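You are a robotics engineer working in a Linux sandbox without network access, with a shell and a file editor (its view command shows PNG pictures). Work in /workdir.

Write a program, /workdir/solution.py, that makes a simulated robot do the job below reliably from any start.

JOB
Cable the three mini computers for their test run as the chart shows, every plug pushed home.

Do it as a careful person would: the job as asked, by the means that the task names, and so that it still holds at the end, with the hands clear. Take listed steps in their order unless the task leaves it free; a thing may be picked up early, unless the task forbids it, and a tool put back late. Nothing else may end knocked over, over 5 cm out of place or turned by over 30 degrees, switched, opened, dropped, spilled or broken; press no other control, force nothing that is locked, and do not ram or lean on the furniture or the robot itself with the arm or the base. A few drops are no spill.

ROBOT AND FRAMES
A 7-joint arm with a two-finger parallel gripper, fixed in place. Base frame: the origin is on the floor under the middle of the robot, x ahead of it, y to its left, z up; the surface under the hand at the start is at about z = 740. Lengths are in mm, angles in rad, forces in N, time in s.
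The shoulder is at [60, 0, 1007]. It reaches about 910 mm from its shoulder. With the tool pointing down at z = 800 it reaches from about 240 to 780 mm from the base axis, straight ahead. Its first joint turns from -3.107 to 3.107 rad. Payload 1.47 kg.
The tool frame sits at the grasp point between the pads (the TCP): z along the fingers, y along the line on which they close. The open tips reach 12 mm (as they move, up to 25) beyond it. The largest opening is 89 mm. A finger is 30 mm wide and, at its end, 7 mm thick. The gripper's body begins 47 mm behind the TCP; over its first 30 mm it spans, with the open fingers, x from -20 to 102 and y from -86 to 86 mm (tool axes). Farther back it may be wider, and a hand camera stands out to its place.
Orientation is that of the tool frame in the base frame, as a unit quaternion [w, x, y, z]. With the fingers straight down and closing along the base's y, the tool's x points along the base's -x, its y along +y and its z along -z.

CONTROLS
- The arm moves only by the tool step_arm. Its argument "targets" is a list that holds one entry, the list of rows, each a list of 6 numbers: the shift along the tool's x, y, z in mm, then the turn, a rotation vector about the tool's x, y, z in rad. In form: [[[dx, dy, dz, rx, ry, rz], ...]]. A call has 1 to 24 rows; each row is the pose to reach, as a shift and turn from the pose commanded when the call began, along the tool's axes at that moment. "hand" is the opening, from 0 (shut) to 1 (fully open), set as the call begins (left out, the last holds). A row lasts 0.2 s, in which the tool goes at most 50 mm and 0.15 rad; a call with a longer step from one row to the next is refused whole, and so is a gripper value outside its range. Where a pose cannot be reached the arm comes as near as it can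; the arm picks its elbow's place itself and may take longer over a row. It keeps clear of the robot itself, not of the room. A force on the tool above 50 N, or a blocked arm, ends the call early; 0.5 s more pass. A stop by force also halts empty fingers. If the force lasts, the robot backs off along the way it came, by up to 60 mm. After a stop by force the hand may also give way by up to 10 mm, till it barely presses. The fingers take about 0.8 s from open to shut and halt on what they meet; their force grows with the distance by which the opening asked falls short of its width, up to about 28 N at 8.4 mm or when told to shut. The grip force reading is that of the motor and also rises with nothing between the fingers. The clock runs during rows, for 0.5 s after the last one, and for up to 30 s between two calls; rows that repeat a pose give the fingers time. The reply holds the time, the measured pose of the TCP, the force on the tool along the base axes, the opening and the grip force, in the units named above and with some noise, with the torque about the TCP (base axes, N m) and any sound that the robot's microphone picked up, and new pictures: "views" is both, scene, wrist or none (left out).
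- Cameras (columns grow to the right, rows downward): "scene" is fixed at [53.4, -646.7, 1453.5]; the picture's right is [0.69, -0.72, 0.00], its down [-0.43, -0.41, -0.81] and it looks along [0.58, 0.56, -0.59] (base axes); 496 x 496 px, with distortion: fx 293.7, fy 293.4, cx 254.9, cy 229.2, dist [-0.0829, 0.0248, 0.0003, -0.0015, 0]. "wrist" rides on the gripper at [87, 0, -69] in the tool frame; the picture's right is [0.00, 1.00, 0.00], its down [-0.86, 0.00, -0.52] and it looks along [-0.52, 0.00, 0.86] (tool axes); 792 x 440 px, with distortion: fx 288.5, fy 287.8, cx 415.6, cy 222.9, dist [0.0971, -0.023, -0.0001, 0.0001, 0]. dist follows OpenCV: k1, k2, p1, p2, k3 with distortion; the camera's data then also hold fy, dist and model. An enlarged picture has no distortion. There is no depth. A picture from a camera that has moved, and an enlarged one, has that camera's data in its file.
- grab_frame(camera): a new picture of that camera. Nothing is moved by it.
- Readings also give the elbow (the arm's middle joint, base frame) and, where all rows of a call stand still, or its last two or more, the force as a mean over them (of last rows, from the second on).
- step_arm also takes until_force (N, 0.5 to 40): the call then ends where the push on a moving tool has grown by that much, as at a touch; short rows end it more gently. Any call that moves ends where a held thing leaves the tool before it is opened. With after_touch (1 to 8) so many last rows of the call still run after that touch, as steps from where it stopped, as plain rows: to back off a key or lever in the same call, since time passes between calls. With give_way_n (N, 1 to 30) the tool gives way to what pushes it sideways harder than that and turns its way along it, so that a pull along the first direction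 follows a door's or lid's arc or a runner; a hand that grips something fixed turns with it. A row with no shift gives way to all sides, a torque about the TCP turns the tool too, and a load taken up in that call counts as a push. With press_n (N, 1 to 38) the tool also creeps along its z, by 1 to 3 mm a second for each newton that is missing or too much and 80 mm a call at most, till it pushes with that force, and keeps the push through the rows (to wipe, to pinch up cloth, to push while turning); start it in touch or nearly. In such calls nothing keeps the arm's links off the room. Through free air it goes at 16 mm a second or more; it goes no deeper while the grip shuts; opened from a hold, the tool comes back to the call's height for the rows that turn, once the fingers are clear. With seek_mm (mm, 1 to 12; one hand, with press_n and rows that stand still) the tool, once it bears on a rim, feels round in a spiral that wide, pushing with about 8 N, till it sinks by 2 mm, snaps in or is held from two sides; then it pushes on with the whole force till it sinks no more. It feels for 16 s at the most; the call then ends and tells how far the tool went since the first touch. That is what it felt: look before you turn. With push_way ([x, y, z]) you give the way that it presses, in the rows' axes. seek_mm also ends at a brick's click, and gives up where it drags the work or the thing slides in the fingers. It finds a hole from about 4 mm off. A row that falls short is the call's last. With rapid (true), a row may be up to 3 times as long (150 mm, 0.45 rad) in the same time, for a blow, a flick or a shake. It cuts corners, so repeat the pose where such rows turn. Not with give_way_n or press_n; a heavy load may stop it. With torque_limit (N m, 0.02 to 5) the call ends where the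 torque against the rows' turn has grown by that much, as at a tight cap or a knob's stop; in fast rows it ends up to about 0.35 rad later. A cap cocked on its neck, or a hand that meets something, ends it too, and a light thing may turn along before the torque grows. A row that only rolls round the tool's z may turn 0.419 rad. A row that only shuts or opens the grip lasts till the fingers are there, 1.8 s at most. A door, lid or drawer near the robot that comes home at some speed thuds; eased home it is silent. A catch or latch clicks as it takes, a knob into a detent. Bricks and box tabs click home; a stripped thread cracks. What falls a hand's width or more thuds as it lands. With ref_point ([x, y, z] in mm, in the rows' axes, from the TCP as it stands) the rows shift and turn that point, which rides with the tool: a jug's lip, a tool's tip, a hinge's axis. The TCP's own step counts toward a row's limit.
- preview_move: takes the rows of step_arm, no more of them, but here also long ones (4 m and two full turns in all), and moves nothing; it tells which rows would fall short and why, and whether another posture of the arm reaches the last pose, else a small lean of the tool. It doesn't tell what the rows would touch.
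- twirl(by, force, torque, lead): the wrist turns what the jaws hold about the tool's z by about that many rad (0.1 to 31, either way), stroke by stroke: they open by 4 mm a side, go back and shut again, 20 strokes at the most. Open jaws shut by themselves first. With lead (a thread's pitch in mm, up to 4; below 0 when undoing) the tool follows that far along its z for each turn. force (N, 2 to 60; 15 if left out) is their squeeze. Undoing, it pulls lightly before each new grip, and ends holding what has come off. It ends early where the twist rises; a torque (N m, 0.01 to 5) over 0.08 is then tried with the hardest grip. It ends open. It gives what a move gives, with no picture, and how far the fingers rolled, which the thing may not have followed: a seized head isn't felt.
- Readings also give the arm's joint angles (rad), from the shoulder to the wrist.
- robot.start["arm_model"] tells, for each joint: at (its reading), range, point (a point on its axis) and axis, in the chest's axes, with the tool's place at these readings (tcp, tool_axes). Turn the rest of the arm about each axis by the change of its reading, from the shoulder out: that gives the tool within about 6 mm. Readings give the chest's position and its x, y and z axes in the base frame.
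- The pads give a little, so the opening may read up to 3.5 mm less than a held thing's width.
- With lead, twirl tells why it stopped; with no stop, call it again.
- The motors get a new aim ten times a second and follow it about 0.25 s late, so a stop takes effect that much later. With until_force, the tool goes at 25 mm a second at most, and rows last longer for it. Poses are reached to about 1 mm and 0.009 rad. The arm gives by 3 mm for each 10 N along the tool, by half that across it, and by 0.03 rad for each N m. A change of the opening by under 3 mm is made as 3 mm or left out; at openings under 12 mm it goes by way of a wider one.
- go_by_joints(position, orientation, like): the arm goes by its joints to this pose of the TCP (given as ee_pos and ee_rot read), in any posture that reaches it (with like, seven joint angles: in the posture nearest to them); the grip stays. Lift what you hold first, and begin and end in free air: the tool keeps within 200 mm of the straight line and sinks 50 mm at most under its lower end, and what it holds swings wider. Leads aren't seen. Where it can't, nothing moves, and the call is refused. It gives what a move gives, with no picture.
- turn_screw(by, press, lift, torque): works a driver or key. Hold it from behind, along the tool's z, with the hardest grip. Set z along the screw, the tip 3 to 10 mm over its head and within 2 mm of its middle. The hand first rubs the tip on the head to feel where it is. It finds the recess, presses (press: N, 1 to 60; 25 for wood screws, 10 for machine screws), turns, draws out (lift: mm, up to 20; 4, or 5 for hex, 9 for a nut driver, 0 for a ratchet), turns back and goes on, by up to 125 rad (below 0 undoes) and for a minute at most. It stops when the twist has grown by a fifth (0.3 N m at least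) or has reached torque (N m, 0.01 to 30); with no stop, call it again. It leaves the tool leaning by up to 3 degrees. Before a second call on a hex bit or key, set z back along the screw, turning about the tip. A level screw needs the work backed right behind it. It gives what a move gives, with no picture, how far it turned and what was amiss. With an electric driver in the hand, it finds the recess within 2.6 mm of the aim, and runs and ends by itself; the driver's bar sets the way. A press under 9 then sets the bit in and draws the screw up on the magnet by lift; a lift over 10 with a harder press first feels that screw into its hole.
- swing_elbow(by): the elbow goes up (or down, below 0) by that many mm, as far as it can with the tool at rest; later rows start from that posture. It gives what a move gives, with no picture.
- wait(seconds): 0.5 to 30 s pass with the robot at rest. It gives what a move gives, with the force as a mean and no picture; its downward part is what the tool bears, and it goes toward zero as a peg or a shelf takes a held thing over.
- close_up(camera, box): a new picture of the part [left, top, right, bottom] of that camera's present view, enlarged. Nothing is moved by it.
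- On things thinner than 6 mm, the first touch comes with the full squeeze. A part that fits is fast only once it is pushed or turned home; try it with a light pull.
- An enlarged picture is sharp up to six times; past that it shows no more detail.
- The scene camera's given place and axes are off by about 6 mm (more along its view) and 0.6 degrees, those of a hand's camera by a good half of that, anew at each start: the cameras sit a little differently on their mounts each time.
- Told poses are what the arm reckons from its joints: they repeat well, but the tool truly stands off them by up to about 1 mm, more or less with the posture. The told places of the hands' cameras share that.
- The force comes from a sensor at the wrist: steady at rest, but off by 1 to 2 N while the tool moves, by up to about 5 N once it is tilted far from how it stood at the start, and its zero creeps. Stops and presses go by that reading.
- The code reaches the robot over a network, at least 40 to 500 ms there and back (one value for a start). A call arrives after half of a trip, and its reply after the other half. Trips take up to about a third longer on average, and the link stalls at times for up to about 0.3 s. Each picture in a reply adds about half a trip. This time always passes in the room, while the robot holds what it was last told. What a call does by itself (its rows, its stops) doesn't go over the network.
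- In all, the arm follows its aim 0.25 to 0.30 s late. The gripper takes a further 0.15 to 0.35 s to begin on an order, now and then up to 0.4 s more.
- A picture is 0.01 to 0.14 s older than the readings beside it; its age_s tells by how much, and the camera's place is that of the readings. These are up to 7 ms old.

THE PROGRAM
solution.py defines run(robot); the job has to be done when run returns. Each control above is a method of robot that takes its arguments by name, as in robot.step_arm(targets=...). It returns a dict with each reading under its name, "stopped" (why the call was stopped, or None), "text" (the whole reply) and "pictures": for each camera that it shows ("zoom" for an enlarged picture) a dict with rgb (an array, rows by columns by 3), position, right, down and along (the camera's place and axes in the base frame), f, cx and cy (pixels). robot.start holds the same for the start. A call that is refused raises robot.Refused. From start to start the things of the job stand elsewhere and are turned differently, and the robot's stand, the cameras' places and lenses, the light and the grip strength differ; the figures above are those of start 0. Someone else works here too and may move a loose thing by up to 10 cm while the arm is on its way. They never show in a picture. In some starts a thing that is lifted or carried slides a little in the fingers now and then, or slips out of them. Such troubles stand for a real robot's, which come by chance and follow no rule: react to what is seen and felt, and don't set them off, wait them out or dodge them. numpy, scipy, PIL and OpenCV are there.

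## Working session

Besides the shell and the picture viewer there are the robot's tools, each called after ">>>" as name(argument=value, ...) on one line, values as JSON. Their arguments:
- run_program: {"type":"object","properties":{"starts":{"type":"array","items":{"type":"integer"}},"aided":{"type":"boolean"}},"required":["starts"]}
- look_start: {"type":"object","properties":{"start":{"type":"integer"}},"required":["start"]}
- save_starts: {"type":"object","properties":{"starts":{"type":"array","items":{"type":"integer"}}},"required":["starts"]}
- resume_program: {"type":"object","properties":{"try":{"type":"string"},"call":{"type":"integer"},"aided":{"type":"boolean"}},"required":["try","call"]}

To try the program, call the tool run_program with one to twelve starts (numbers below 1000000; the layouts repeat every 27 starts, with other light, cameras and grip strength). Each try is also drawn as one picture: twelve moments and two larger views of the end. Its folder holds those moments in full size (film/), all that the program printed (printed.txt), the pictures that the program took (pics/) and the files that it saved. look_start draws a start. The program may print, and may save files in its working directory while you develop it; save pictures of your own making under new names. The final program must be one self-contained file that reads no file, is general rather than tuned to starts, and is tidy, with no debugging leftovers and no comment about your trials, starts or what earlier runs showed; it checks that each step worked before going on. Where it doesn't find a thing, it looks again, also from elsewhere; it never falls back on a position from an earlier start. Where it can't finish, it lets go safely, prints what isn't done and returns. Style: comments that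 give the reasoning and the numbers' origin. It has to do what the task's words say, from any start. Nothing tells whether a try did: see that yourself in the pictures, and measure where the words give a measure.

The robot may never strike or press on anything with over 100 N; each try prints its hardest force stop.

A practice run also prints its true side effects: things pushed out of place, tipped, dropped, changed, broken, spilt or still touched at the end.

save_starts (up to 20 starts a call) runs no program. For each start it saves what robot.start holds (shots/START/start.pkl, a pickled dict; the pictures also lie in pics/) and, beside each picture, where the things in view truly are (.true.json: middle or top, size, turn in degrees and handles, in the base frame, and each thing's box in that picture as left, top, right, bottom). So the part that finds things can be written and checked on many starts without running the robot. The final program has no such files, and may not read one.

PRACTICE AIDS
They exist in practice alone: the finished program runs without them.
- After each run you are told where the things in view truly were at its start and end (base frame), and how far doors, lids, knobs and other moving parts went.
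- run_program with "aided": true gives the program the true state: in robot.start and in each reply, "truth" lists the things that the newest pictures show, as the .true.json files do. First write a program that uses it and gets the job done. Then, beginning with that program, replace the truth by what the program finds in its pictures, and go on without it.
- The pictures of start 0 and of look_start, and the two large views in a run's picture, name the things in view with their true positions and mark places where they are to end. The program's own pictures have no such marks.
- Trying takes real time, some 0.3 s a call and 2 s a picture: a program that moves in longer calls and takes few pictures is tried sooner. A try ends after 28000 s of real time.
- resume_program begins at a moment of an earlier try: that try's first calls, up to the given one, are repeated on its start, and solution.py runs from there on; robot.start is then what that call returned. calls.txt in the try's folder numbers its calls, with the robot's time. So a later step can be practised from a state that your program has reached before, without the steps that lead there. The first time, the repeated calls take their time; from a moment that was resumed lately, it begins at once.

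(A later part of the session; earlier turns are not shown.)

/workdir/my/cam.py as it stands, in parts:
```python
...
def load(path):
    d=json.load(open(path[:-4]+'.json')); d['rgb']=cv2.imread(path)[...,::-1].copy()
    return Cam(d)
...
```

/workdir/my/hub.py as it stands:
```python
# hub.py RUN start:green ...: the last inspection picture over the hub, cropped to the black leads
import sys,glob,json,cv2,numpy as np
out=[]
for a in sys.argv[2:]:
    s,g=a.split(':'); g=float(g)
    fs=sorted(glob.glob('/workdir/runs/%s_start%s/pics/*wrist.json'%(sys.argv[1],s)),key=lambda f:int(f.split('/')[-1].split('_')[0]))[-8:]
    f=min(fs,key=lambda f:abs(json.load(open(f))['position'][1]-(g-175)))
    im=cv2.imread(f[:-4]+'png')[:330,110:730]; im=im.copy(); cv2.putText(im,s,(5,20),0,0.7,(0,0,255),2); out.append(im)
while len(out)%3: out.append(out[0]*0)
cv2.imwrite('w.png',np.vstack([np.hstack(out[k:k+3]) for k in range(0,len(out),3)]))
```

View /workdir/my/w2.png

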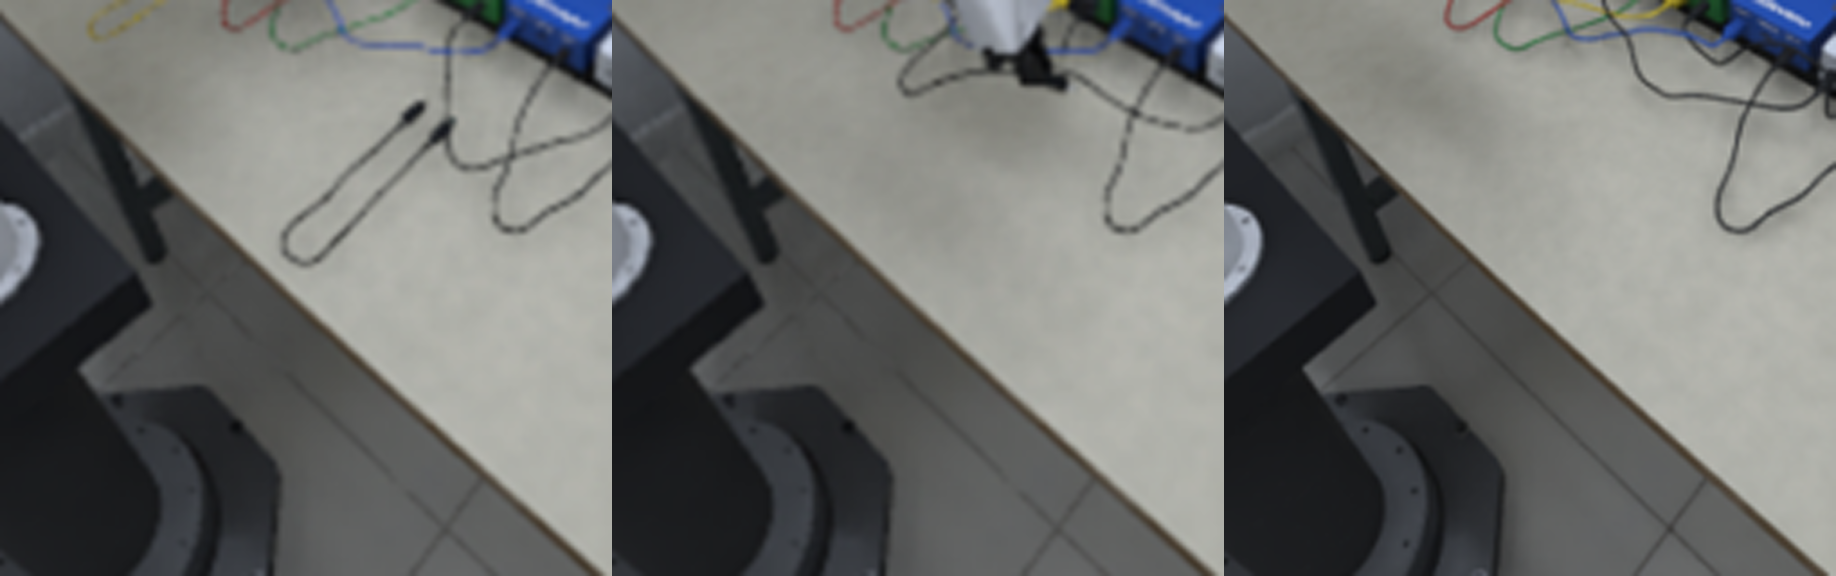

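```bash
cd /workdir/runs/044_start144; python3 -c "
import cv2,numpy as np,glob,json
o=[]
for f in ['film/08_773s.png','film/10_1126s.png','film/11_1322s.png']:
    im=cv2.imread(f)
    o.append(cv2.resize(im[170:290,280:410],None,fx=4.8,fy=4.8,interpolation=cv2.INTER_CUBIC))
cv2.imwrite('/workdir/my/w2.png',np.hstack(o))
"
```

```text
(no output)
```

View /workdir/my/w2.png

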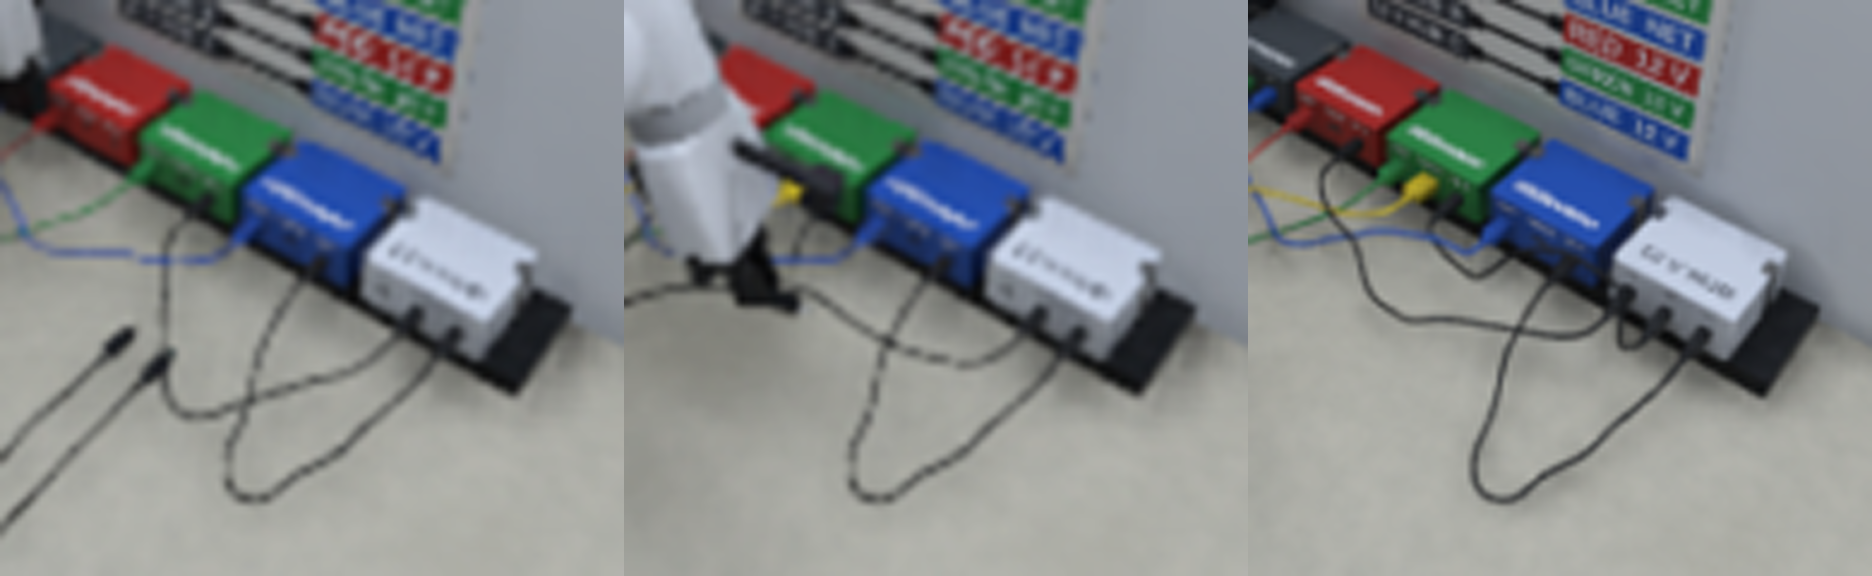

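>>> run_program(starts=[177,151,152,153,181,155,157,159,160,227,237,266])

```text
start 177: the program ran to its end; ended at 1553 s after 554 calls; force stops 0; side effects: none; picture: runs/045_start177/film.png
truly, at the start (base frame, mm): yellow video lead middle [417.0, 254.0, 743.0]; yellow video plug middle [542.0, 286.0, 746.0], turned -85.0 degrees; yellow video plug middle [546.0, 244.0, 746.0], turned -85.0 degrees; red network lead middle [388.0, 112.0, 745.0]; red network plug middle [491.0, 177.0, 747.0], turned -69.0 degrees; red network plug middle [506.0, 136.0, 747.0], turned -66.0 degrees; green network lead middle [506.0, 138.0, 743.0]; green network plug middle [628.0, 137.0, 746.0], turned -99.0 degrees; green network plug middle [618.0, 96.0, 746.0], turned -104.0 degrees; blue network lead middle [485.0, 71.0, 743.0]; blue network plug middle [596.0, 30.0, 746.0], turned -123.0 degrees; blue network plug middle [579.0, -9.0, 746.0], turned -122.0 degrees; black power lead middle [511.0, -164.0, 743.0]; black power plug middle [624.0, -126.0, 746.0], turned -82.0 degrees; black power plug middle [630.0, -168.0, 746.0], turned -82.0 degrees; black power lead middle [482.0, -252.0, 743.0]
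truly, at the end (base frame, mm): yellow video lead middle [590.0, 141.0, 782.0]; yellow video plug middle [665.0, 325.0, 788.0], turned -89.0 degrees; yellow video plug middle [665.0, -42.0, 788.0], turned -91.0 degrees; red network lead middle [554.0, 185.0, 766.0]; red network plug middle [667.0, 248.0, 788.0], turned -90.0 degrees; red network plug middle [667.0, 121.0, 788.0], turned -90.0 degrees; green network lead middle [564.0, 104.0, 765.0]; green network plug middle [667.0, 212.0, 788.0], turned -89.0 degrees; green network plug middle [667.0, -6.0, 788.0], turned -91.0 degrees; blue network lead middle [585.0, 22.0, 777.0]; blue network plug middle [667.0, 176.0, 788.0], turned -89.0 degrees; blue network plug middle [667.0, -133.0, 788.0], turned -91.0 degrees; black power lead middle [585.0, -107.0, 775.0]; black power plug middle [665.0, 49.0, 788.0], turned -89.0 degrees; black power plug middle [665.0, -263.0, 788.0], turned -92.0 degrees; black power lead middle [565.0, -189.0, 766.0]

start 151: the program ran to its end; ended at 1445 s after 528 calls; force stops 0; side effects: none; picture: runs/045_start151/film.png
truly, at the start (base frame, mm): yellow video lead middle [478.0, 273.0, 743.0]; yellow video plug middle [582.0, 336.0, 746.0], turned -55.0 degrees; yellow video plug middle [606.0, 302.0, 746.0], turned -55.0 degrees; red network lead middle [381.0, 207.0, 743.0]; red network plug middle [500.0, 227.0, 746.0], turned -90.0 degrees; red network plug middle [500.0, 185.0, 746.0], turned -90.0 degrees; green network lead middle [490.0, 156.0, 743.0]; green network plug middle [613.0, 149.0, 746.0], turned -121.0 degrees; green network plug middle [592.0, 113.0, 746.0], turned -121.0 degrees; blue network lead middle [482.0,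 56.0, 743.0]; blue network plug middle [600.0, 30.0, 746.0], turned -112.0 degrees; blue network plug middle [584.0, -9.0, 746.0], turned -112.0 degrees; black power lead middle [427.0, -134.0, 743.0]; black power plug middle [539.0, -92.0, 746.0], turned -80.0 degrees; black power plug middle [546.0, -134.0, 746.0], turned -80.0 degrees; black power lead middle [520.0, -239.0, 743.0]
truly, at the end (base frame, mm): yellow video lead middle [591.0, 191.0, 776.0]; yellow video plug middle [665.0, 375.0, 788.0], turned -89.0 degrees; yellow video plug middle [665.0, 8.0, 788.0], turned -91.0 degrees; red network lead middle [553.0, 235.0, 767.0]; red network plug middle [667.0, 298.0, 788.0], turned -90.0 degrees; red network plug middle [667.0, 171.0, 788.0], turned -90.0 degrees; green network lead middle [566.0, 146.0, 764.0]; green network plug middle [667.0, 262.0, 788.0], turned -89.0 degrees; green network plug middle [667.0, 44.0, 788.0], turned -91.0 degrees; blue network lead middle [586.0, 72.0, 772.0]; blue network plug middle [667.0, 226.0, 788.0], turned -89.0 degrees; blue network plug middle [667.0, -82.0, 788.0], turned -91.0 degrees; black power lead middle [587.0, -56.0, 775.0]; black power plug middle [665.0, 99.0, 788.0], turned -90.0 degrees; black power lead middle [570.0, -119.0, 770.0]; black power plug middle [665.0, -28.0, 788.0], turned -90.0 degrees

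start 152: the program ran to its end; ended at 1467 s after 573 calls; force stops 0; side effects: none; picture: runs/045_start152/film.png
truly, at the start (base frame, mm): yellow video lead middle [427.0, 338.0, 743.0]; yellow video plug middle [555.0, 346.0, 746.0], turned -96.0 degrees; yellow video plug middle [551.0, 305.0, 746.0], turned -96.0 degrees; red network lead middle [416.0, 221.0, 743.0]; red network plug middle [533.0, 193.0, 746.0], turned -114.0 degrees; red network plug middle [516.0, 154.0, 746.0], turned -114.0 degrees; green network lead middle [518.0, 52.0, 743.0]; green network plug middle [634.0, 84.0, 746.0], turned -85.0 degrees; green network plug middle [638.0, 43.0, 746.0], turned -85.0 degrees; blue network lead middle [514.0, -28.0, 743.0]; blue network plug middle [629.0, 7.0, 746.0], turned -83.0 degrees; blue network plug middle [634.0, -35.0, 746.0], turned -83.0 degrees; black power lead middle [521.0, -158.0, 743.0]; black power plug middle [631.0, -111.0, 746.0], turned -77.0 degrees; black power plug middle [641.0, -152.0, 746.0], turned -77.0 degrees; black power lead middle [477.0, -299.0, 744.0]
truly, at the end (base frame, mm): yellow video lead middle [590.0, 141.0, 779.0]; yellow video plug middle [665.0, 325.0, 788.0], turned -89.0 degrees; yellow video plug middle [665.0, -42.0, 788.0], turned -91.0 degrees; red network lead middle [555.0, 179.0, 763.0]; red network plug middle [667.0, 248.0, 788.0], turned -89.0 degrees; red network plug middle [667.0, 121.0, 788.0], turned -90.0 degrees; green network lead middle [564.0, 103.0, 765.0]; green network plug middle [667.0, 212.0, 788.0], turned -89.0 degrees; green network plug middle [667.0, -6.0, 788.0], turned -91.0 degrees; blue network lead middle [586.0, 22.0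, 775.0]; blue network plug middle [667.0, 176.0, 788.0], turned -89.0 degrees; blue network plug middle [667.0, -132.0, 788.0], turned -91.0 degrees; black power lead middle [573.0, -179.0, 770.0]; black power plug middle [665.0, -78.0, 788.0], turned -90.0 degrees; black power plug middle [665.0, -299.0, 788.0], turned -91.0 degrees; black power lead middle [587.0, -111.0, 774.0]

start 153: the program ran to its end; ended at 1288 s after 506 calls; force stops 0; side effects: none; picture: runs/045_start153/film.png
truly, at the start (base frame, mm): yellow video lead middle [409.0, 187.0, 743.0]; yellow video plug middle [538.0, 190.0, 746.0], turned -98.0 degrees; yellow video plug middle [532.0, 148.0, 746.0], turned -98.0 degrees; red network lead middle [388.0, 23.0, 744.0]; red network plug middle [497.0, 74.0, 746.0], turned -75.0 degrees; red network plug middle [509.0, 34.0, 747.0], turned -77.0 degrees; green network lead middle [504.0, -12.0, 743.0]; green network plug middle [625.0, -8.0, 746.0], turned -98.0 degrees; green network plug middle [619.0, -50.0, 746.0], turned -98.0 degrees; blue network lead middle [463.0, -181.0, 743.0]; blue network plug middle [555.0, -103.0, 746.0], turned -60.0 degrees; blue network plug middle [577.0, -140.0, 746.0], turned -60.0 degrees; black power lead middle [507.0, -292.0, 743.0]; black power plug middle [620.0, -251.0, 746.0], turned -80.0 degrees; black power plug middle [627.0, -293.0, 746.0], turned -80.0 degrees; black power lead middle [422.0, -350.0, 743.0]
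truly, at the end (base frame, mm): yellow video lead middle [590.0, 42.0, 778.0]; yellow video plug middle [665.0, 225.0, 788.0], turned -89.0 degrees; yellow video plug middle [665.0, -141.0, 788.0], turned -91.0 degrees; red network lead middle [554.0, 85.0, 765.0]; red network plug middle [667.0, 148.0, 788.0], turned -90.0 degrees; red network plug middle [667.0, 21.0, 788.0], turned -91.0 degrees; green network lead middle [564.0, 3.0, 766.0]; green network plug middle [667.0, 112.0, 788.0], turned -89.0 degrees; green network plug middle [667.0, -105.0, 788.0], turned -91.0 degrees; blue network lead middle [586.0, -78.0, 774.0]; blue network plug middle [667.0, 76.0, 788.0], turned -89.0 degrees; blue network plug middle [667.0, -232.0, 788.0], turned -91.0 degrees; black power lead middle [585.0, -206.0, 778.0]; black power plug middle [665.0, -51.0, 788.0], turned -89.0 degrees; black power plug middle [665.0, -363.0, 788.0], turned -92.0 degrees; black power lead middle [565.0, -287.0, 767.0]

start 181: the program ran to its end; ended at 1747 s after 605 calls; force stops 0; side effects: none; picture: runs/045_start181/film.png
truly, at the start (base frame, mm): yellow video lead middle [423.0, 172.0, 743.0]; yellow video plug middle [512.0, 264.0, 746.0], turned -53.0 degrees; yellow video plug middle [537.0, 231.0, 746.0], turned -53.0 degrees; red network lead middle [357.0, 107.0, 745.0]; red network plug middle [447.0, 186.0, 746.0], turned -56.0 degrees; red network plug middle [464.0, 161.0, 747.0], turned -56.0 degrees; green network lead middle [414.0, 71.0, 744.0]; green network plug middle [534.0, 99.0, 746.0], turned -85.0 degrees; green network plug middle [533.0, 56.0, 746.0], turned -85.0 degrees; blue network lead middle [376.0, -13.0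, 743.0]; blue network plug middle [491.0, -43.0, 746.0], turned -115.0 degrees; blue network plug middle [476.0, -82.0, 746.0], turned -116.0 degrees; black power lead middle [323.0, -157.0, 743.0]; black power plug middle [441.0, -136.0, 746.0], turned -90.0 degrees; black power plug middle [441.0, -178.0, 746.0], turned -90.0 degrees; black power lead middle [334.0, -320.0, 743.0]
truly, at the end (base frame, mm): yellow video lead middle [491.0, 90.0, 779.0]; yellow video plug middle [565.0, 275.0, 788.0], turned -89.0 degrees; yellow video plug middle [565.0, -92.0, 788.0], turned -91.0 degrees; red network lead middle [476.0, 100.0, 761.0]; red network plug middle [567.0, 198.0, 788.0], turned -89.0 degrees; red network plug middle [567.0, 71.0, 788.0], turned -91.0 degrees; green network lead middle [506.0, 52.0, 770.0]; green network plug middle [566.0, 162.0, 788.0], turned -90.0 degrees; green network plug middle [567.0, -56.0, 788.0], turned -91.0 degrees; blue network lead middle [486.0, -28.0, 774.0]; blue network plug middle [567.0, 126.0, 788.0], turned -89.0 degrees; blue network plug middle [567.0, -183.0, 788.0], turned -91.0 degrees; black power lead middle [484.0, -157.0, 774.0]; black power plug middle [565.0, -1.0, 788.0], turned -89.0 degrees; black power plug middle [565.0, -313.0, 788.0], turned -93.0 degrees; black power lead middle [465.0, -238.0, 767.0]

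start 155: the program ran to its end; ended at 1513 s after 514 calls; force stops 0; side effects: none; picture: runs/045_start155/film.png
truly, at the start (base frame, mm): yellow video lead middle [394.0, 267.0, 743.0]; yellow video plug middle [523.0, 263.0, 746.0], turned -101.0 degrees; yellow video plug middle [515.0, 222.0, 746.0], turned -101.0 degrees; red network lead middle [367.0, 186.0, 743.0]; red network plug middle [475.0, 132.0, 746.0], turned -126.0 degrees; red network plug middle [450.0, 99.0, 746.0], turned -126.0 degrees; green network lead middle [322.0, 2.0, 743.0]; green network plug middle [438.0, 38.0, 746.0], turned -83.0 degrees; green network plug middle [443.0, -4.0, 746.0], turned -83.0 degrees; blue network lead middle [436.0, -56.0, 743.0]; blue network plug middle [512.0, 39.0, 746.0], turned -57.0 degrees; blue network plug middle [535.0, 4.0, 746.0], turned -57.0 degrees; black power lead middle [409.0, -191.0, 743.0]; black power plug middle [519.0, -144.0, 746.0], turned -77.0 degrees; black power plug middle [528.0, -185.0, 746.0], turned -77.0 degrees; black power lead middle [406.0, -261.0, 743.0]
truly, at the end (base frame, mm): yellow video lead middle [490.0, 91.0, 784.0]; yellow video plug middle [565.0, 275.0, 788.0], turned -89.0 degrees; yellow video plug middle [565.0, -91.0, 788.0], turned -91.0 degrees; red network lead middle [454.0, 134.0, 765.0]; red network plug middle [567.0, 198.0, 788.0], turned -89.0 degrees; red network plug middle [567.0, 71.0, 788.0], turned -90.0 degrees; green network lead middle [463.0, 53.0, 769.0]; green network plug middle [567.0, 162.0, 788.0], turned -89.0 degrees; green network plug middle [567.0, -55.0, 788.0], turned -91.0 degrees; blue network lead middle [486.0, -32.0,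 777.0]; blue network plug middle [567.0, 126.0, 788.0], turned -89.0 degrees; blue network plug middle [567.0, -182.0, 788.0], turned -91.0 degrees; black power lead middle [486.0, -157.0, 775.0]; black power plug middle [565.0, -1.0, 788.0], turned -89.0 degrees; black power plug middle [565.0, -313.0, 788.0], turned -92.0 degrees; black power lead middle [455.0, -324.0, 764.0]

start 157: the program ran to its end; ended at 1433 s after 501 calls; force stops 0; side effects: none; picture: runs/045_start157/film.png
truly, at the start (base frame, mm): yellow video lead middle [415.0, 322.0, 743.0]; yellow video plug middle [544.0, 317.0, 746.0], turned -102.0 degrees; yellow video plug middle [535.0, 277.0, 746.0], turned -101.0 degrees; red network lead middle [437.0, 192.0, 743.0]; red network plug middle [542.0, 253.0, 746.0], turned -75.0 degrees; red network plug middle [563.0, 183.0, 747.0], turned -80.0 degrees; green network lead middle [506.0, 152.0, 744.0]; green network plug middle [622.0, 116.0, 746.0], turned -121.0 degrees; green network plug middle [602.0, 78.0, 746.0], turned -115.0 degrees; blue network lead middle [424.0, 26.0, 743.0]; blue network plug middle [542.0, -2.0, 746.0], turned -113.0 degrees; blue network plug middle [525.0, -40.0, 746.0], turned -113.0 degrees; black power lead middle [479.0, -194.0, 743.0]; black power plug middle [576.0, -125.0, 746.0], turned -65.0 degrees; black power plug middle [594.0, -163.0, 746.0], turned -65.0 degrees; black power lead middle [520.0, -313.0, 743.0]
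truly, at the end (base frame, mm): yellow video lead middle [590.0, 141.0, 780.0]; yellow video plug middle [665.0, 325.0, 788.0], turned -89.0 degrees; yellow video plug middle [665.0, -42.0, 788.0], turned -91.0 degrees; red network lead middle [557.0, 169.0, 764.0]; red network plug middle [667.0, 248.0, 788.0], turned -89.0 degrees; red network plug middle [667.0, 121.0, 788.0], turned -90.0 degrees; green network lead middle [563.0, 103.0, 766.0]; green network plug middle [667.0, 212.0, 788.0], turned -89.0 degrees; green network plug middle [667.0, -5.0, 788.0], turned -91.0 degrees; blue network lead middle [586.0, 22.0, 774.0]; blue network plug middle [667.0, 176.0, 788.0], turned -89.0 degrees; blue network plug middle [667.0, -132.0, 788.0], turned -91.0 degrees; black power lead middle [585.0, -107.0, 779.0]; black power plug middle [665.0, 49.0, 788.0], turned -89.0 degrees; black power plug middle [665.0, -263.0, 788.0], turned -91.0 degrees; black power lead middle [554.0, -266.0, 765.0]

start 159: the program ran to its end; ended at 1222 s after 492 calls; force stops 0; side effects: none; picture: runs/045_start159/film.png
truly, at the start (base frame, mm): yellow video lead middle [436.0, 346.0, 743.0]; yellow video plug middle [556.0, 298.0, 746.0], turned -121.0 degrees; yellow video plug middle [534.0, 262.0, 746.0], turned -121.0 degrees; red network lead middle [388.0, 227.0, 743.0]; red network plug middle [503.0, 190.0, 746.0], turned -118.0 degrees; red network plug middle [483.0, 153.0, 746.0], turned -118.0 degrees; green network lead middle [499.0, 148.0, 747.0]; green network plug middle [616.0, 173.0, 746.0], turned -87.0 degrees; green network plug middle [618.0, 131.0, 746.0], turned -87.0 degrees; blue network lead middle [441.0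, 64.0, 743.0]; blue network plug middle [551.0, 15.0, 746.0], turned -124.0 degrees; blue network plug middle [528.0, -20.0, 746.0], turned -124.0 degrees; black power lead middle [449.0, -205.0, 743.0]; black power plug middle [551.0, -142.0, 746.0], turned -68.0 degrees; black power plug middle [567.0, -181.0, 746.0], turned -68.0 degrees; black power lead middle [458.0, -287.0, 743.0]
truly, at the end (base frame, mm): yellow video lead middle [591.0, 141.0, 778.0]; yellow video plug middle [665.0, 325.0, 788.0], turned -89.0 degrees; yellow video plug middle [665.0, -42.0, 788.0], turned -91.0 degrees; red network lead middle [553.0, 186.0, 769.0]; red network plug middle [667.0, 248.0, 788.0], turned -90.0 degrees; red network plug middle [667.0, 121.0, 788.0], turned -90.0 degrees; green network lead middle [562.0, 102.0, 764.0]; green network plug middle [667.0, 212.0, 788.0], turned -89.0 degrees; green network plug middle [667.0, -6.0, 788.0], turned -91.0 degrees; blue network lead middle [588.0, 22.0, 769.0]; blue network plug middle [667.0, 176.0, 788.0], turned -90.0 degrees; blue network plug middle [667.0, -132.0, 788.0], turned -91.0 degrees; black power lead middle [585.0, -106.0, 777.0]; black power plug middle [665.0, 49.0, 788.0], turned -89.0 degrees; black power lead middle [565.0, -188.0, 766.0]; black power plug middle [665.0, -78.0, 788.0], turned -90.0 degrees

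start 160: the program ran to its end; ended at 2092 s after 656 calls; force stops 0; side effects: none; picture: runs/045_start160/film.png
truly, at the start (base frame, mm): yellow video lead middle [344.0, 309.0, 743.0]; yellow video plug middle [441.0, 394.0, 746.0], turned -58.0 degrees; yellow video plug middle [464.0, 358.0, 746.0], turned -58.0 degrees; red network lead middle [348.0, 128.0, 744.0]; red network plug middle [409.0, 229.0, 746.0], turned -46.0 degrees; red network plug middle [456.0, 194.0, 746.0], turned -54.0 degrees; green network lead middle [309.0, 86.0, 746.0]; green network plug middle [415.0, 143.0, 747.0], turned -71.0 degrees; green network plug middle [428.0, 104.0, 746.0], turned -76.0 degrees; blue network lead middle [369.0, -31.0, 743.0]; blue network plug middle [489.0, -5.0, 746.0], turned -87.0 degrees; blue network plug middle [486.0, -47.0, 746.0], turned -87.0 degrees; black power lead middle [291.0, -89.0, 744.0]; black power plug middle [410.0, -65.0, 747.0], turned -87.0 degrees; black power plug middle [406.0, -111.0, 747.0], turned -89.0 degrees; black power lead middle [409.0, -103.0, 743.0]
truly, at the end (base frame, mm): yellow video lead middle [490.0, 189.0, 779.0]; yellow video plug middle [565.0, 375.0, 788.0], turned -89.0 degrees; yellow video plug middle [565.0, 8.0, 788.0], turned -90.0 degrees; red network lead middle [464.0, 200.0, 765.0]; red network plug middle [567.0, 298.0, 788.0], turned -88.0 degrees; red network plug middle [567.0, 171.0, 788.0], turned -89.0 degrees; green network lead middle [467.0, 163.0, 766.0]; green network plug middle [567.0, 262.0, 788.0], turned -90.0 degrees; green network plug middle [567.0, 44.0, 788.0], turned -91.0 degrees; blue network lead middle [486.0, 72.0, 773.0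]; blue network plug middle [567.0, 226.0, 788.0], turned -89.0 degrees; blue network plug middle [567.0, -82.0, 788.0], turned -91.0 degrees; black power lead middle [464.0, -139.0, 767.0]; black power plug middle [565.0, -28.0, 788.0], turned -90.0 degrees; black power plug middle [565.0, -250.0, 788.0], turned -90.0 degrees; black power lead middle [487.0, -58.0, 774.0]

start 227: the program ran to its end; ended at 2042 s after 723 calls; force stops 0; side effects: none; picture: runs/045_start227/film.png
truly, at the start (base frame, mm): yellow video lead middle [389.0, 256.0, 743.0]; yellow video plug middle [516.0, 229.0, 746.0], turned -111.0 degrees; yellow video plug middle [500.0, 190.0, 746.0], turned -111.0 degrees; red network lead middle [464.0, 153.0, 743.0]; red network plug middle [584.0, 169.0, 746.0], turned -92.0 degrees; red network plug middle [582.0, 127.0, 746.0], turned -92.0 degrees; green network lead middle [407.0, 40.0, 743.0]; green network plug middle [528.0, 35.0, 746.0], turned -103.0 degrees; green network plug middle [519.0, -6.0, 746.0], turned -103.0 degrees; blue network lead middle [412.0, -105.0, 743.0]; blue network plug middle [532.0, -99.0, 746.0], turned -97.0 degrees; blue network plug middle [527.0, -140.0, 746.0], turned -97.0 degrees; black power lead middle [490.0, -157.0, 743.0]; black power plug middle [609.0, -152.0, 746.0], turned -125.0 degrees; black power plug middle [585.0, -186.0, 746.0], turned -125.0 degrees; black power lead middle [444.0, -230.0, 745.0]
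truly, at the end (base frame, mm): yellow video lead middle [590.0, 92.0, 779.0]; yellow video plug middle [665.0, 275.0, 788.0], turned -89.0 degrees; yellow video plug middle [665.0, -91.0, 788.0], turned -92.0 degrees; red network lead middle [554.0, 135.0, 765.0]; red network plug middle [667.0, 198.0, 788.0], turned -89.0 degrees; red network plug middle [667.0, 71.0, 788.0], turned -90.0 degrees; green network lead middle [563.0, 54.0, 766.0]; green network plug middle [667.0, 162.0, 788.0], turned -89.0 degrees; green network plug middle [667.0, -55.0, 788.0], turned -91.0 degrees; blue network lead middle [586.0, -28.0, 775.0]; blue network plug middle [667.0, 126.0, 788.0], turned -89.0 degrees; blue network plug middle [667.0, -182.0, 788.0], turned -91.0 degrees; black power lead middle [575.0, -268.0, 773.0]; black power plug middle [665.0, -128.0, 788.0], turned -90.0 degrees; black power plug middle [665.0, -350.0, 788.0], turned -90.0 degrees; black power lead middle [586.0, -158.0, 777.0]

start 237: the program ran to its end; ended at 2341 s after 823 calls; force stops 0; side effects: none; picture: runs/045_start237/film.png
truly, at the start (base frame, mm): yellow video lead middle [436.0, 107.0, 743.0]; yellow video plug middle [537.0, 190.0, 746.0], turned -64.0 degrees; yellow video plug middle [556.0, 150.0, 747.0], turned -59.0 degrees; red network lead middle [468.0, 110.0, 746.0]; red network plug middle [587.0, 89.0, 746.0], turned -109.0 degrees; red network plug middle [572.0, 50.0, 747.0], turned -110.0 degrees; green network lead middle [415.0, -65.0, 745.0]; green network plug middle [498.0, 24.0, 746.0], turned -55.0 degrees; green network plug middle [522.0, -10.0, 747.0], turned -51.0 degrees; blue network lead middle [414.0, -115.0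, 745.0]; blue network plug middle [533.0, -137.0, 746.0], turned -107.0 degrees; blue network plug middle [516.0, -178.0, 747.0], turned -112.0 degrees; black power lead middle [441.0, -204.0, 743.0]; black power plug middle [557.0, -232.0, 746.0], turned -114.0 degrees; black power plug middle [540.0, -271.0, 746.0], turned -114.0 degrees; black power lead middle [361.0, -309.0, 743.0]
truly, at the end (base frame, mm): yellow video lead middle [554.0, 47.0, 770.0]; yellow video plug middle [615.0, 225.0, 788.0], turned -88.0 degrees; yellow video plug middle [615.0, -141.0, 788.0], turned -92.0 degrees; red network lead middle [504.0, 82.0, 765.0]; red network plug middle [617.0, 148.0, 788.0], turned -89.0 degrees; red network plug middle [617.0, 21.0, 788.0], turned -90.0 degrees; green network lead middle [541.0, -28.0, 777.0]; green network plug middle [617.0, 112.0, 788.0], turned -89.0 degrees; green network plug middle [617.0, -106.0, 788.0], turned -90.0 degrees; blue network lead middle [555.0, -62.0, 778.0]; blue network plug middle [616.0, 77.0, 788.0], turned -91.0 degrees; blue network plug middle [617.0, -232.0, 788.0], turned -92.0 degrees; black power lead middle [536.0, -206.0, 776.0]; black power plug middle [615.0, -51.0, 788.0], turned -89.0 degrees; black power lead middle [513.0, -289.0, 771.0]; black power plug middle [615.0, -178.0, 788.0], turned -90.0 degrees

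start 266: the program ran to its end; ended at 1417 s after 527 calls; force stops 0; side effects: none; picture: runs/045_start266/film.png
truly, at the start (base frame, mm): yellow video lead middle [451.0, 334.0, 744.0]; yellow video plug middle [562.0, 407.0, 746.0], turned -64.0 degrees; yellow video plug middle [572.0, 366.0, 746.0], turned -63.0 degrees; red network lead middle [432.0, 263.0, 745.0]; red network plug middle [547.0, 276.0, 746.0], turned -96.0 degrees; red network plug middle [555.0, 237.0, 746.0], turned -93.0 degrees; green network lead middle [488.0, 143.0, 743.0]; green network plug middle [603.0, 168.0, 746.0], turned -80.0 degrees; green network plug middle [611.0, 127.0, 746.0], turned -80.0 degrees; blue network lead middle [432.0, 32.0, 743.0]; blue network plug middle [529.0, 104.0, 746.0], turned -64.0 degrees; blue network plug middle [548.0, 66.0, 746.0], turned -63.0 degrees; black power lead middle [417.0, -55.0, 743.0]; black power plug middle [525.0, -3.0, 746.0], turned -75.0 degrees; black power plug middle [536.0, -44.0, 746.0], turned -75.0 degrees; black power lead middle [401.0, -150.0, 743.0]
truly, at the end (base frame, mm): yellow video lead middle [619.0, 242.0, 790.0]; yellow video plug middle [665.0, 425.0, 788.0], turned -89.0 degrees; yellow video plug middle [665.0, 58.0, 788.0], turned -91.0 degrees; red network lead middle [584.0, 252.0, 773.0]; red network plug middle [667.0, 348.0, 788.0], turned -89.0 degrees; red network plug middle [667.0, 221.0, 788.0], turned -90.0 degrees; green network lead middle [565.0, 208.0, 764.0]; green network plug middle [667.0, 312.0, 788.0], turned -89.0 degrees; green network plug middle [667.0, 94.0, 788.0], turned -91.0 degrees; blue network lead middle [586.0, 122.0, 772.0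]; blue network plug middle [667.0, 276.0, 788.0], turned -89.0 degrees; blue network plug middle [667.0, -33.0, 788.0], turned -91.0 degrees; black power lead middle [587.0, -7.0, 774.0]; black power plug middle [665.0, 149.0, 788.0], turned -89.0 degrees; black power plug middle [665.0, -163.0, 788.0], turned -91.0 degrees; black power lead middle [564.0, -89.0, 766.0]
```

```bash
cd /workdir/runs; for d in 045_*; do echo "$d: $(wc -c < $d/printed.txt) bytes"; cat $d/printed.txt; done; cd /workdir/my; cmp final_v20.py ../solution.py && echo same; python3 hub.py 045 177:-42 151:8 152:-42 153:-141 181:-92 155:-91; cp w.png w3.png; python3 hub.py 045 157:-42 159:-42 160:8 227:-91 237:-141 266:58; cp w.png w4.png
```

```text
045_start151: 0 bytes
045_start152: 0 bytes
045_start153: 0 bytes
045_start155: 0 bytes
045_start157: 0 bytes
045_start159: 0 bytes
045_start160: 0 bytes
045_start177: 0 bytes
045_start181: 0 bytes
045_start227: 0 bytes
045_start237: 0 bytes
045_start266: 0 bytes
same
```

View /workdir/my/w3.png

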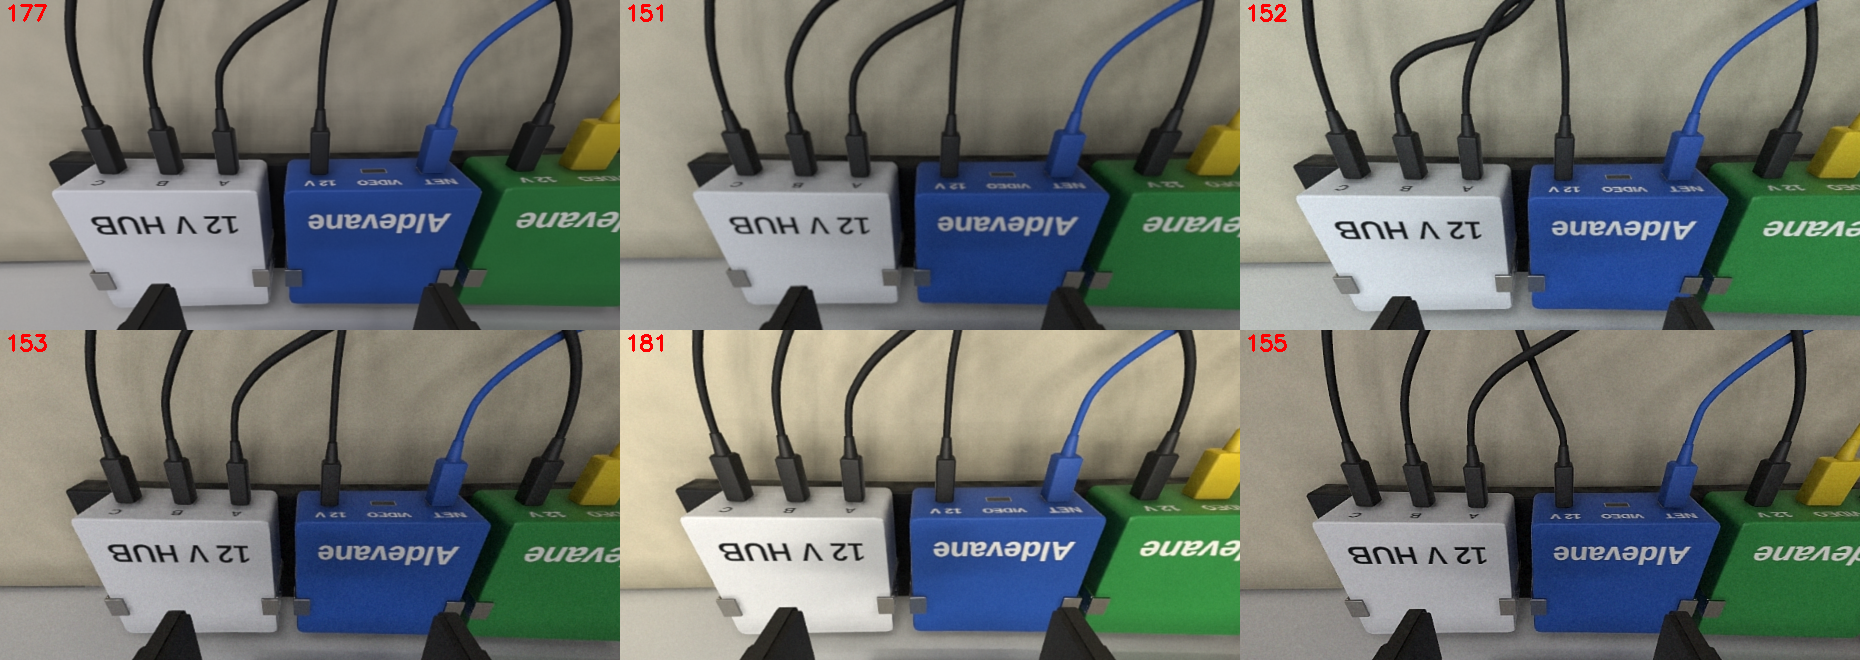

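View /workdir/my/w4.png

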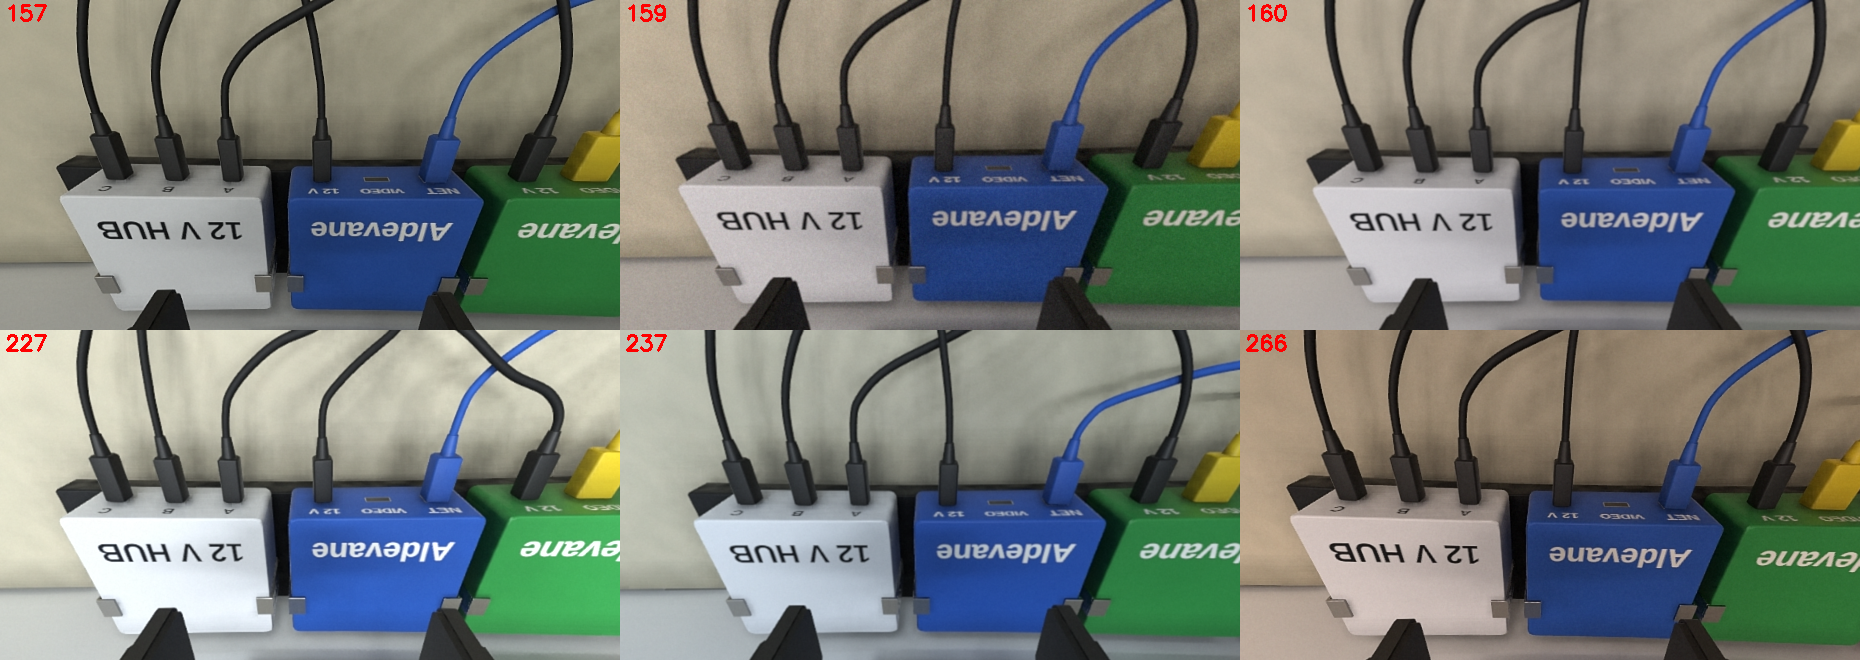

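```bash
cd /workdir/runs; python3 -c "
import cv2,numpy as np,glob,json
o=[]
for s in [177,151,152,153,181,155,157,159,160,227,237,266]:
    f=sorted(glob.glob('045_start%d/film/11_*'%s))[0]
    im=cv2.resize(cv2.imread(f)[130:280,235:405],None,fx=2.8,fy=2.8,interpolation=cv2.INTER_CUBIC)
    cv2.putText(im,str(s),(5,20),0,0.7,(0,0,255),2); o.append(im)
cv2.imwrite('/workdir/my/w2.png',np.vstack([np.hstack(o[k:k+4]) for k in range(0,12,4)]))
o=[]
for s,y in [(181,162),(237,77)]:
    fs=sorted(glob.glob('045_start%d/pics/*wrist.json'%s),key=lambda f:int(f.split('/')[-1].split('_')[0]))[-8:]
    f=min(fs,key=lambda f:abs(json.load(open(f))['position'][1]-y))
    im=cv2.resize(cv2.imread(f[:-4]+'png')[60:260,260:570],None,fx=3,fy=3,interpolation=cv2.INTER_CUBIC); cv2.putText(im,str(s),(5,20),0,0.7,(0,0,255),2); o.append(im)
cv2.imwrite('/workdir/my/w3.png',np.hstack(o))
"; ls | sed 's/.*start//' | sort -un | awk '{m=$1%27; if(m==1||m==4||m==26) printf "%s(%d) ", $1, m}'
```

```text
4(4) 28(1) 53(26) 55(1) 58(4) 80(26) 82(1) 85(4) 107(26) 109(1) 112(4) 134(26) 136(1) 139(4) 163(1) 166(4) 188(26) 190(1) 193(4) 215(26) 217(1) 220(4) 247(4) 274(4) 301(4) 328(4) 355(4) 382(4) 
```

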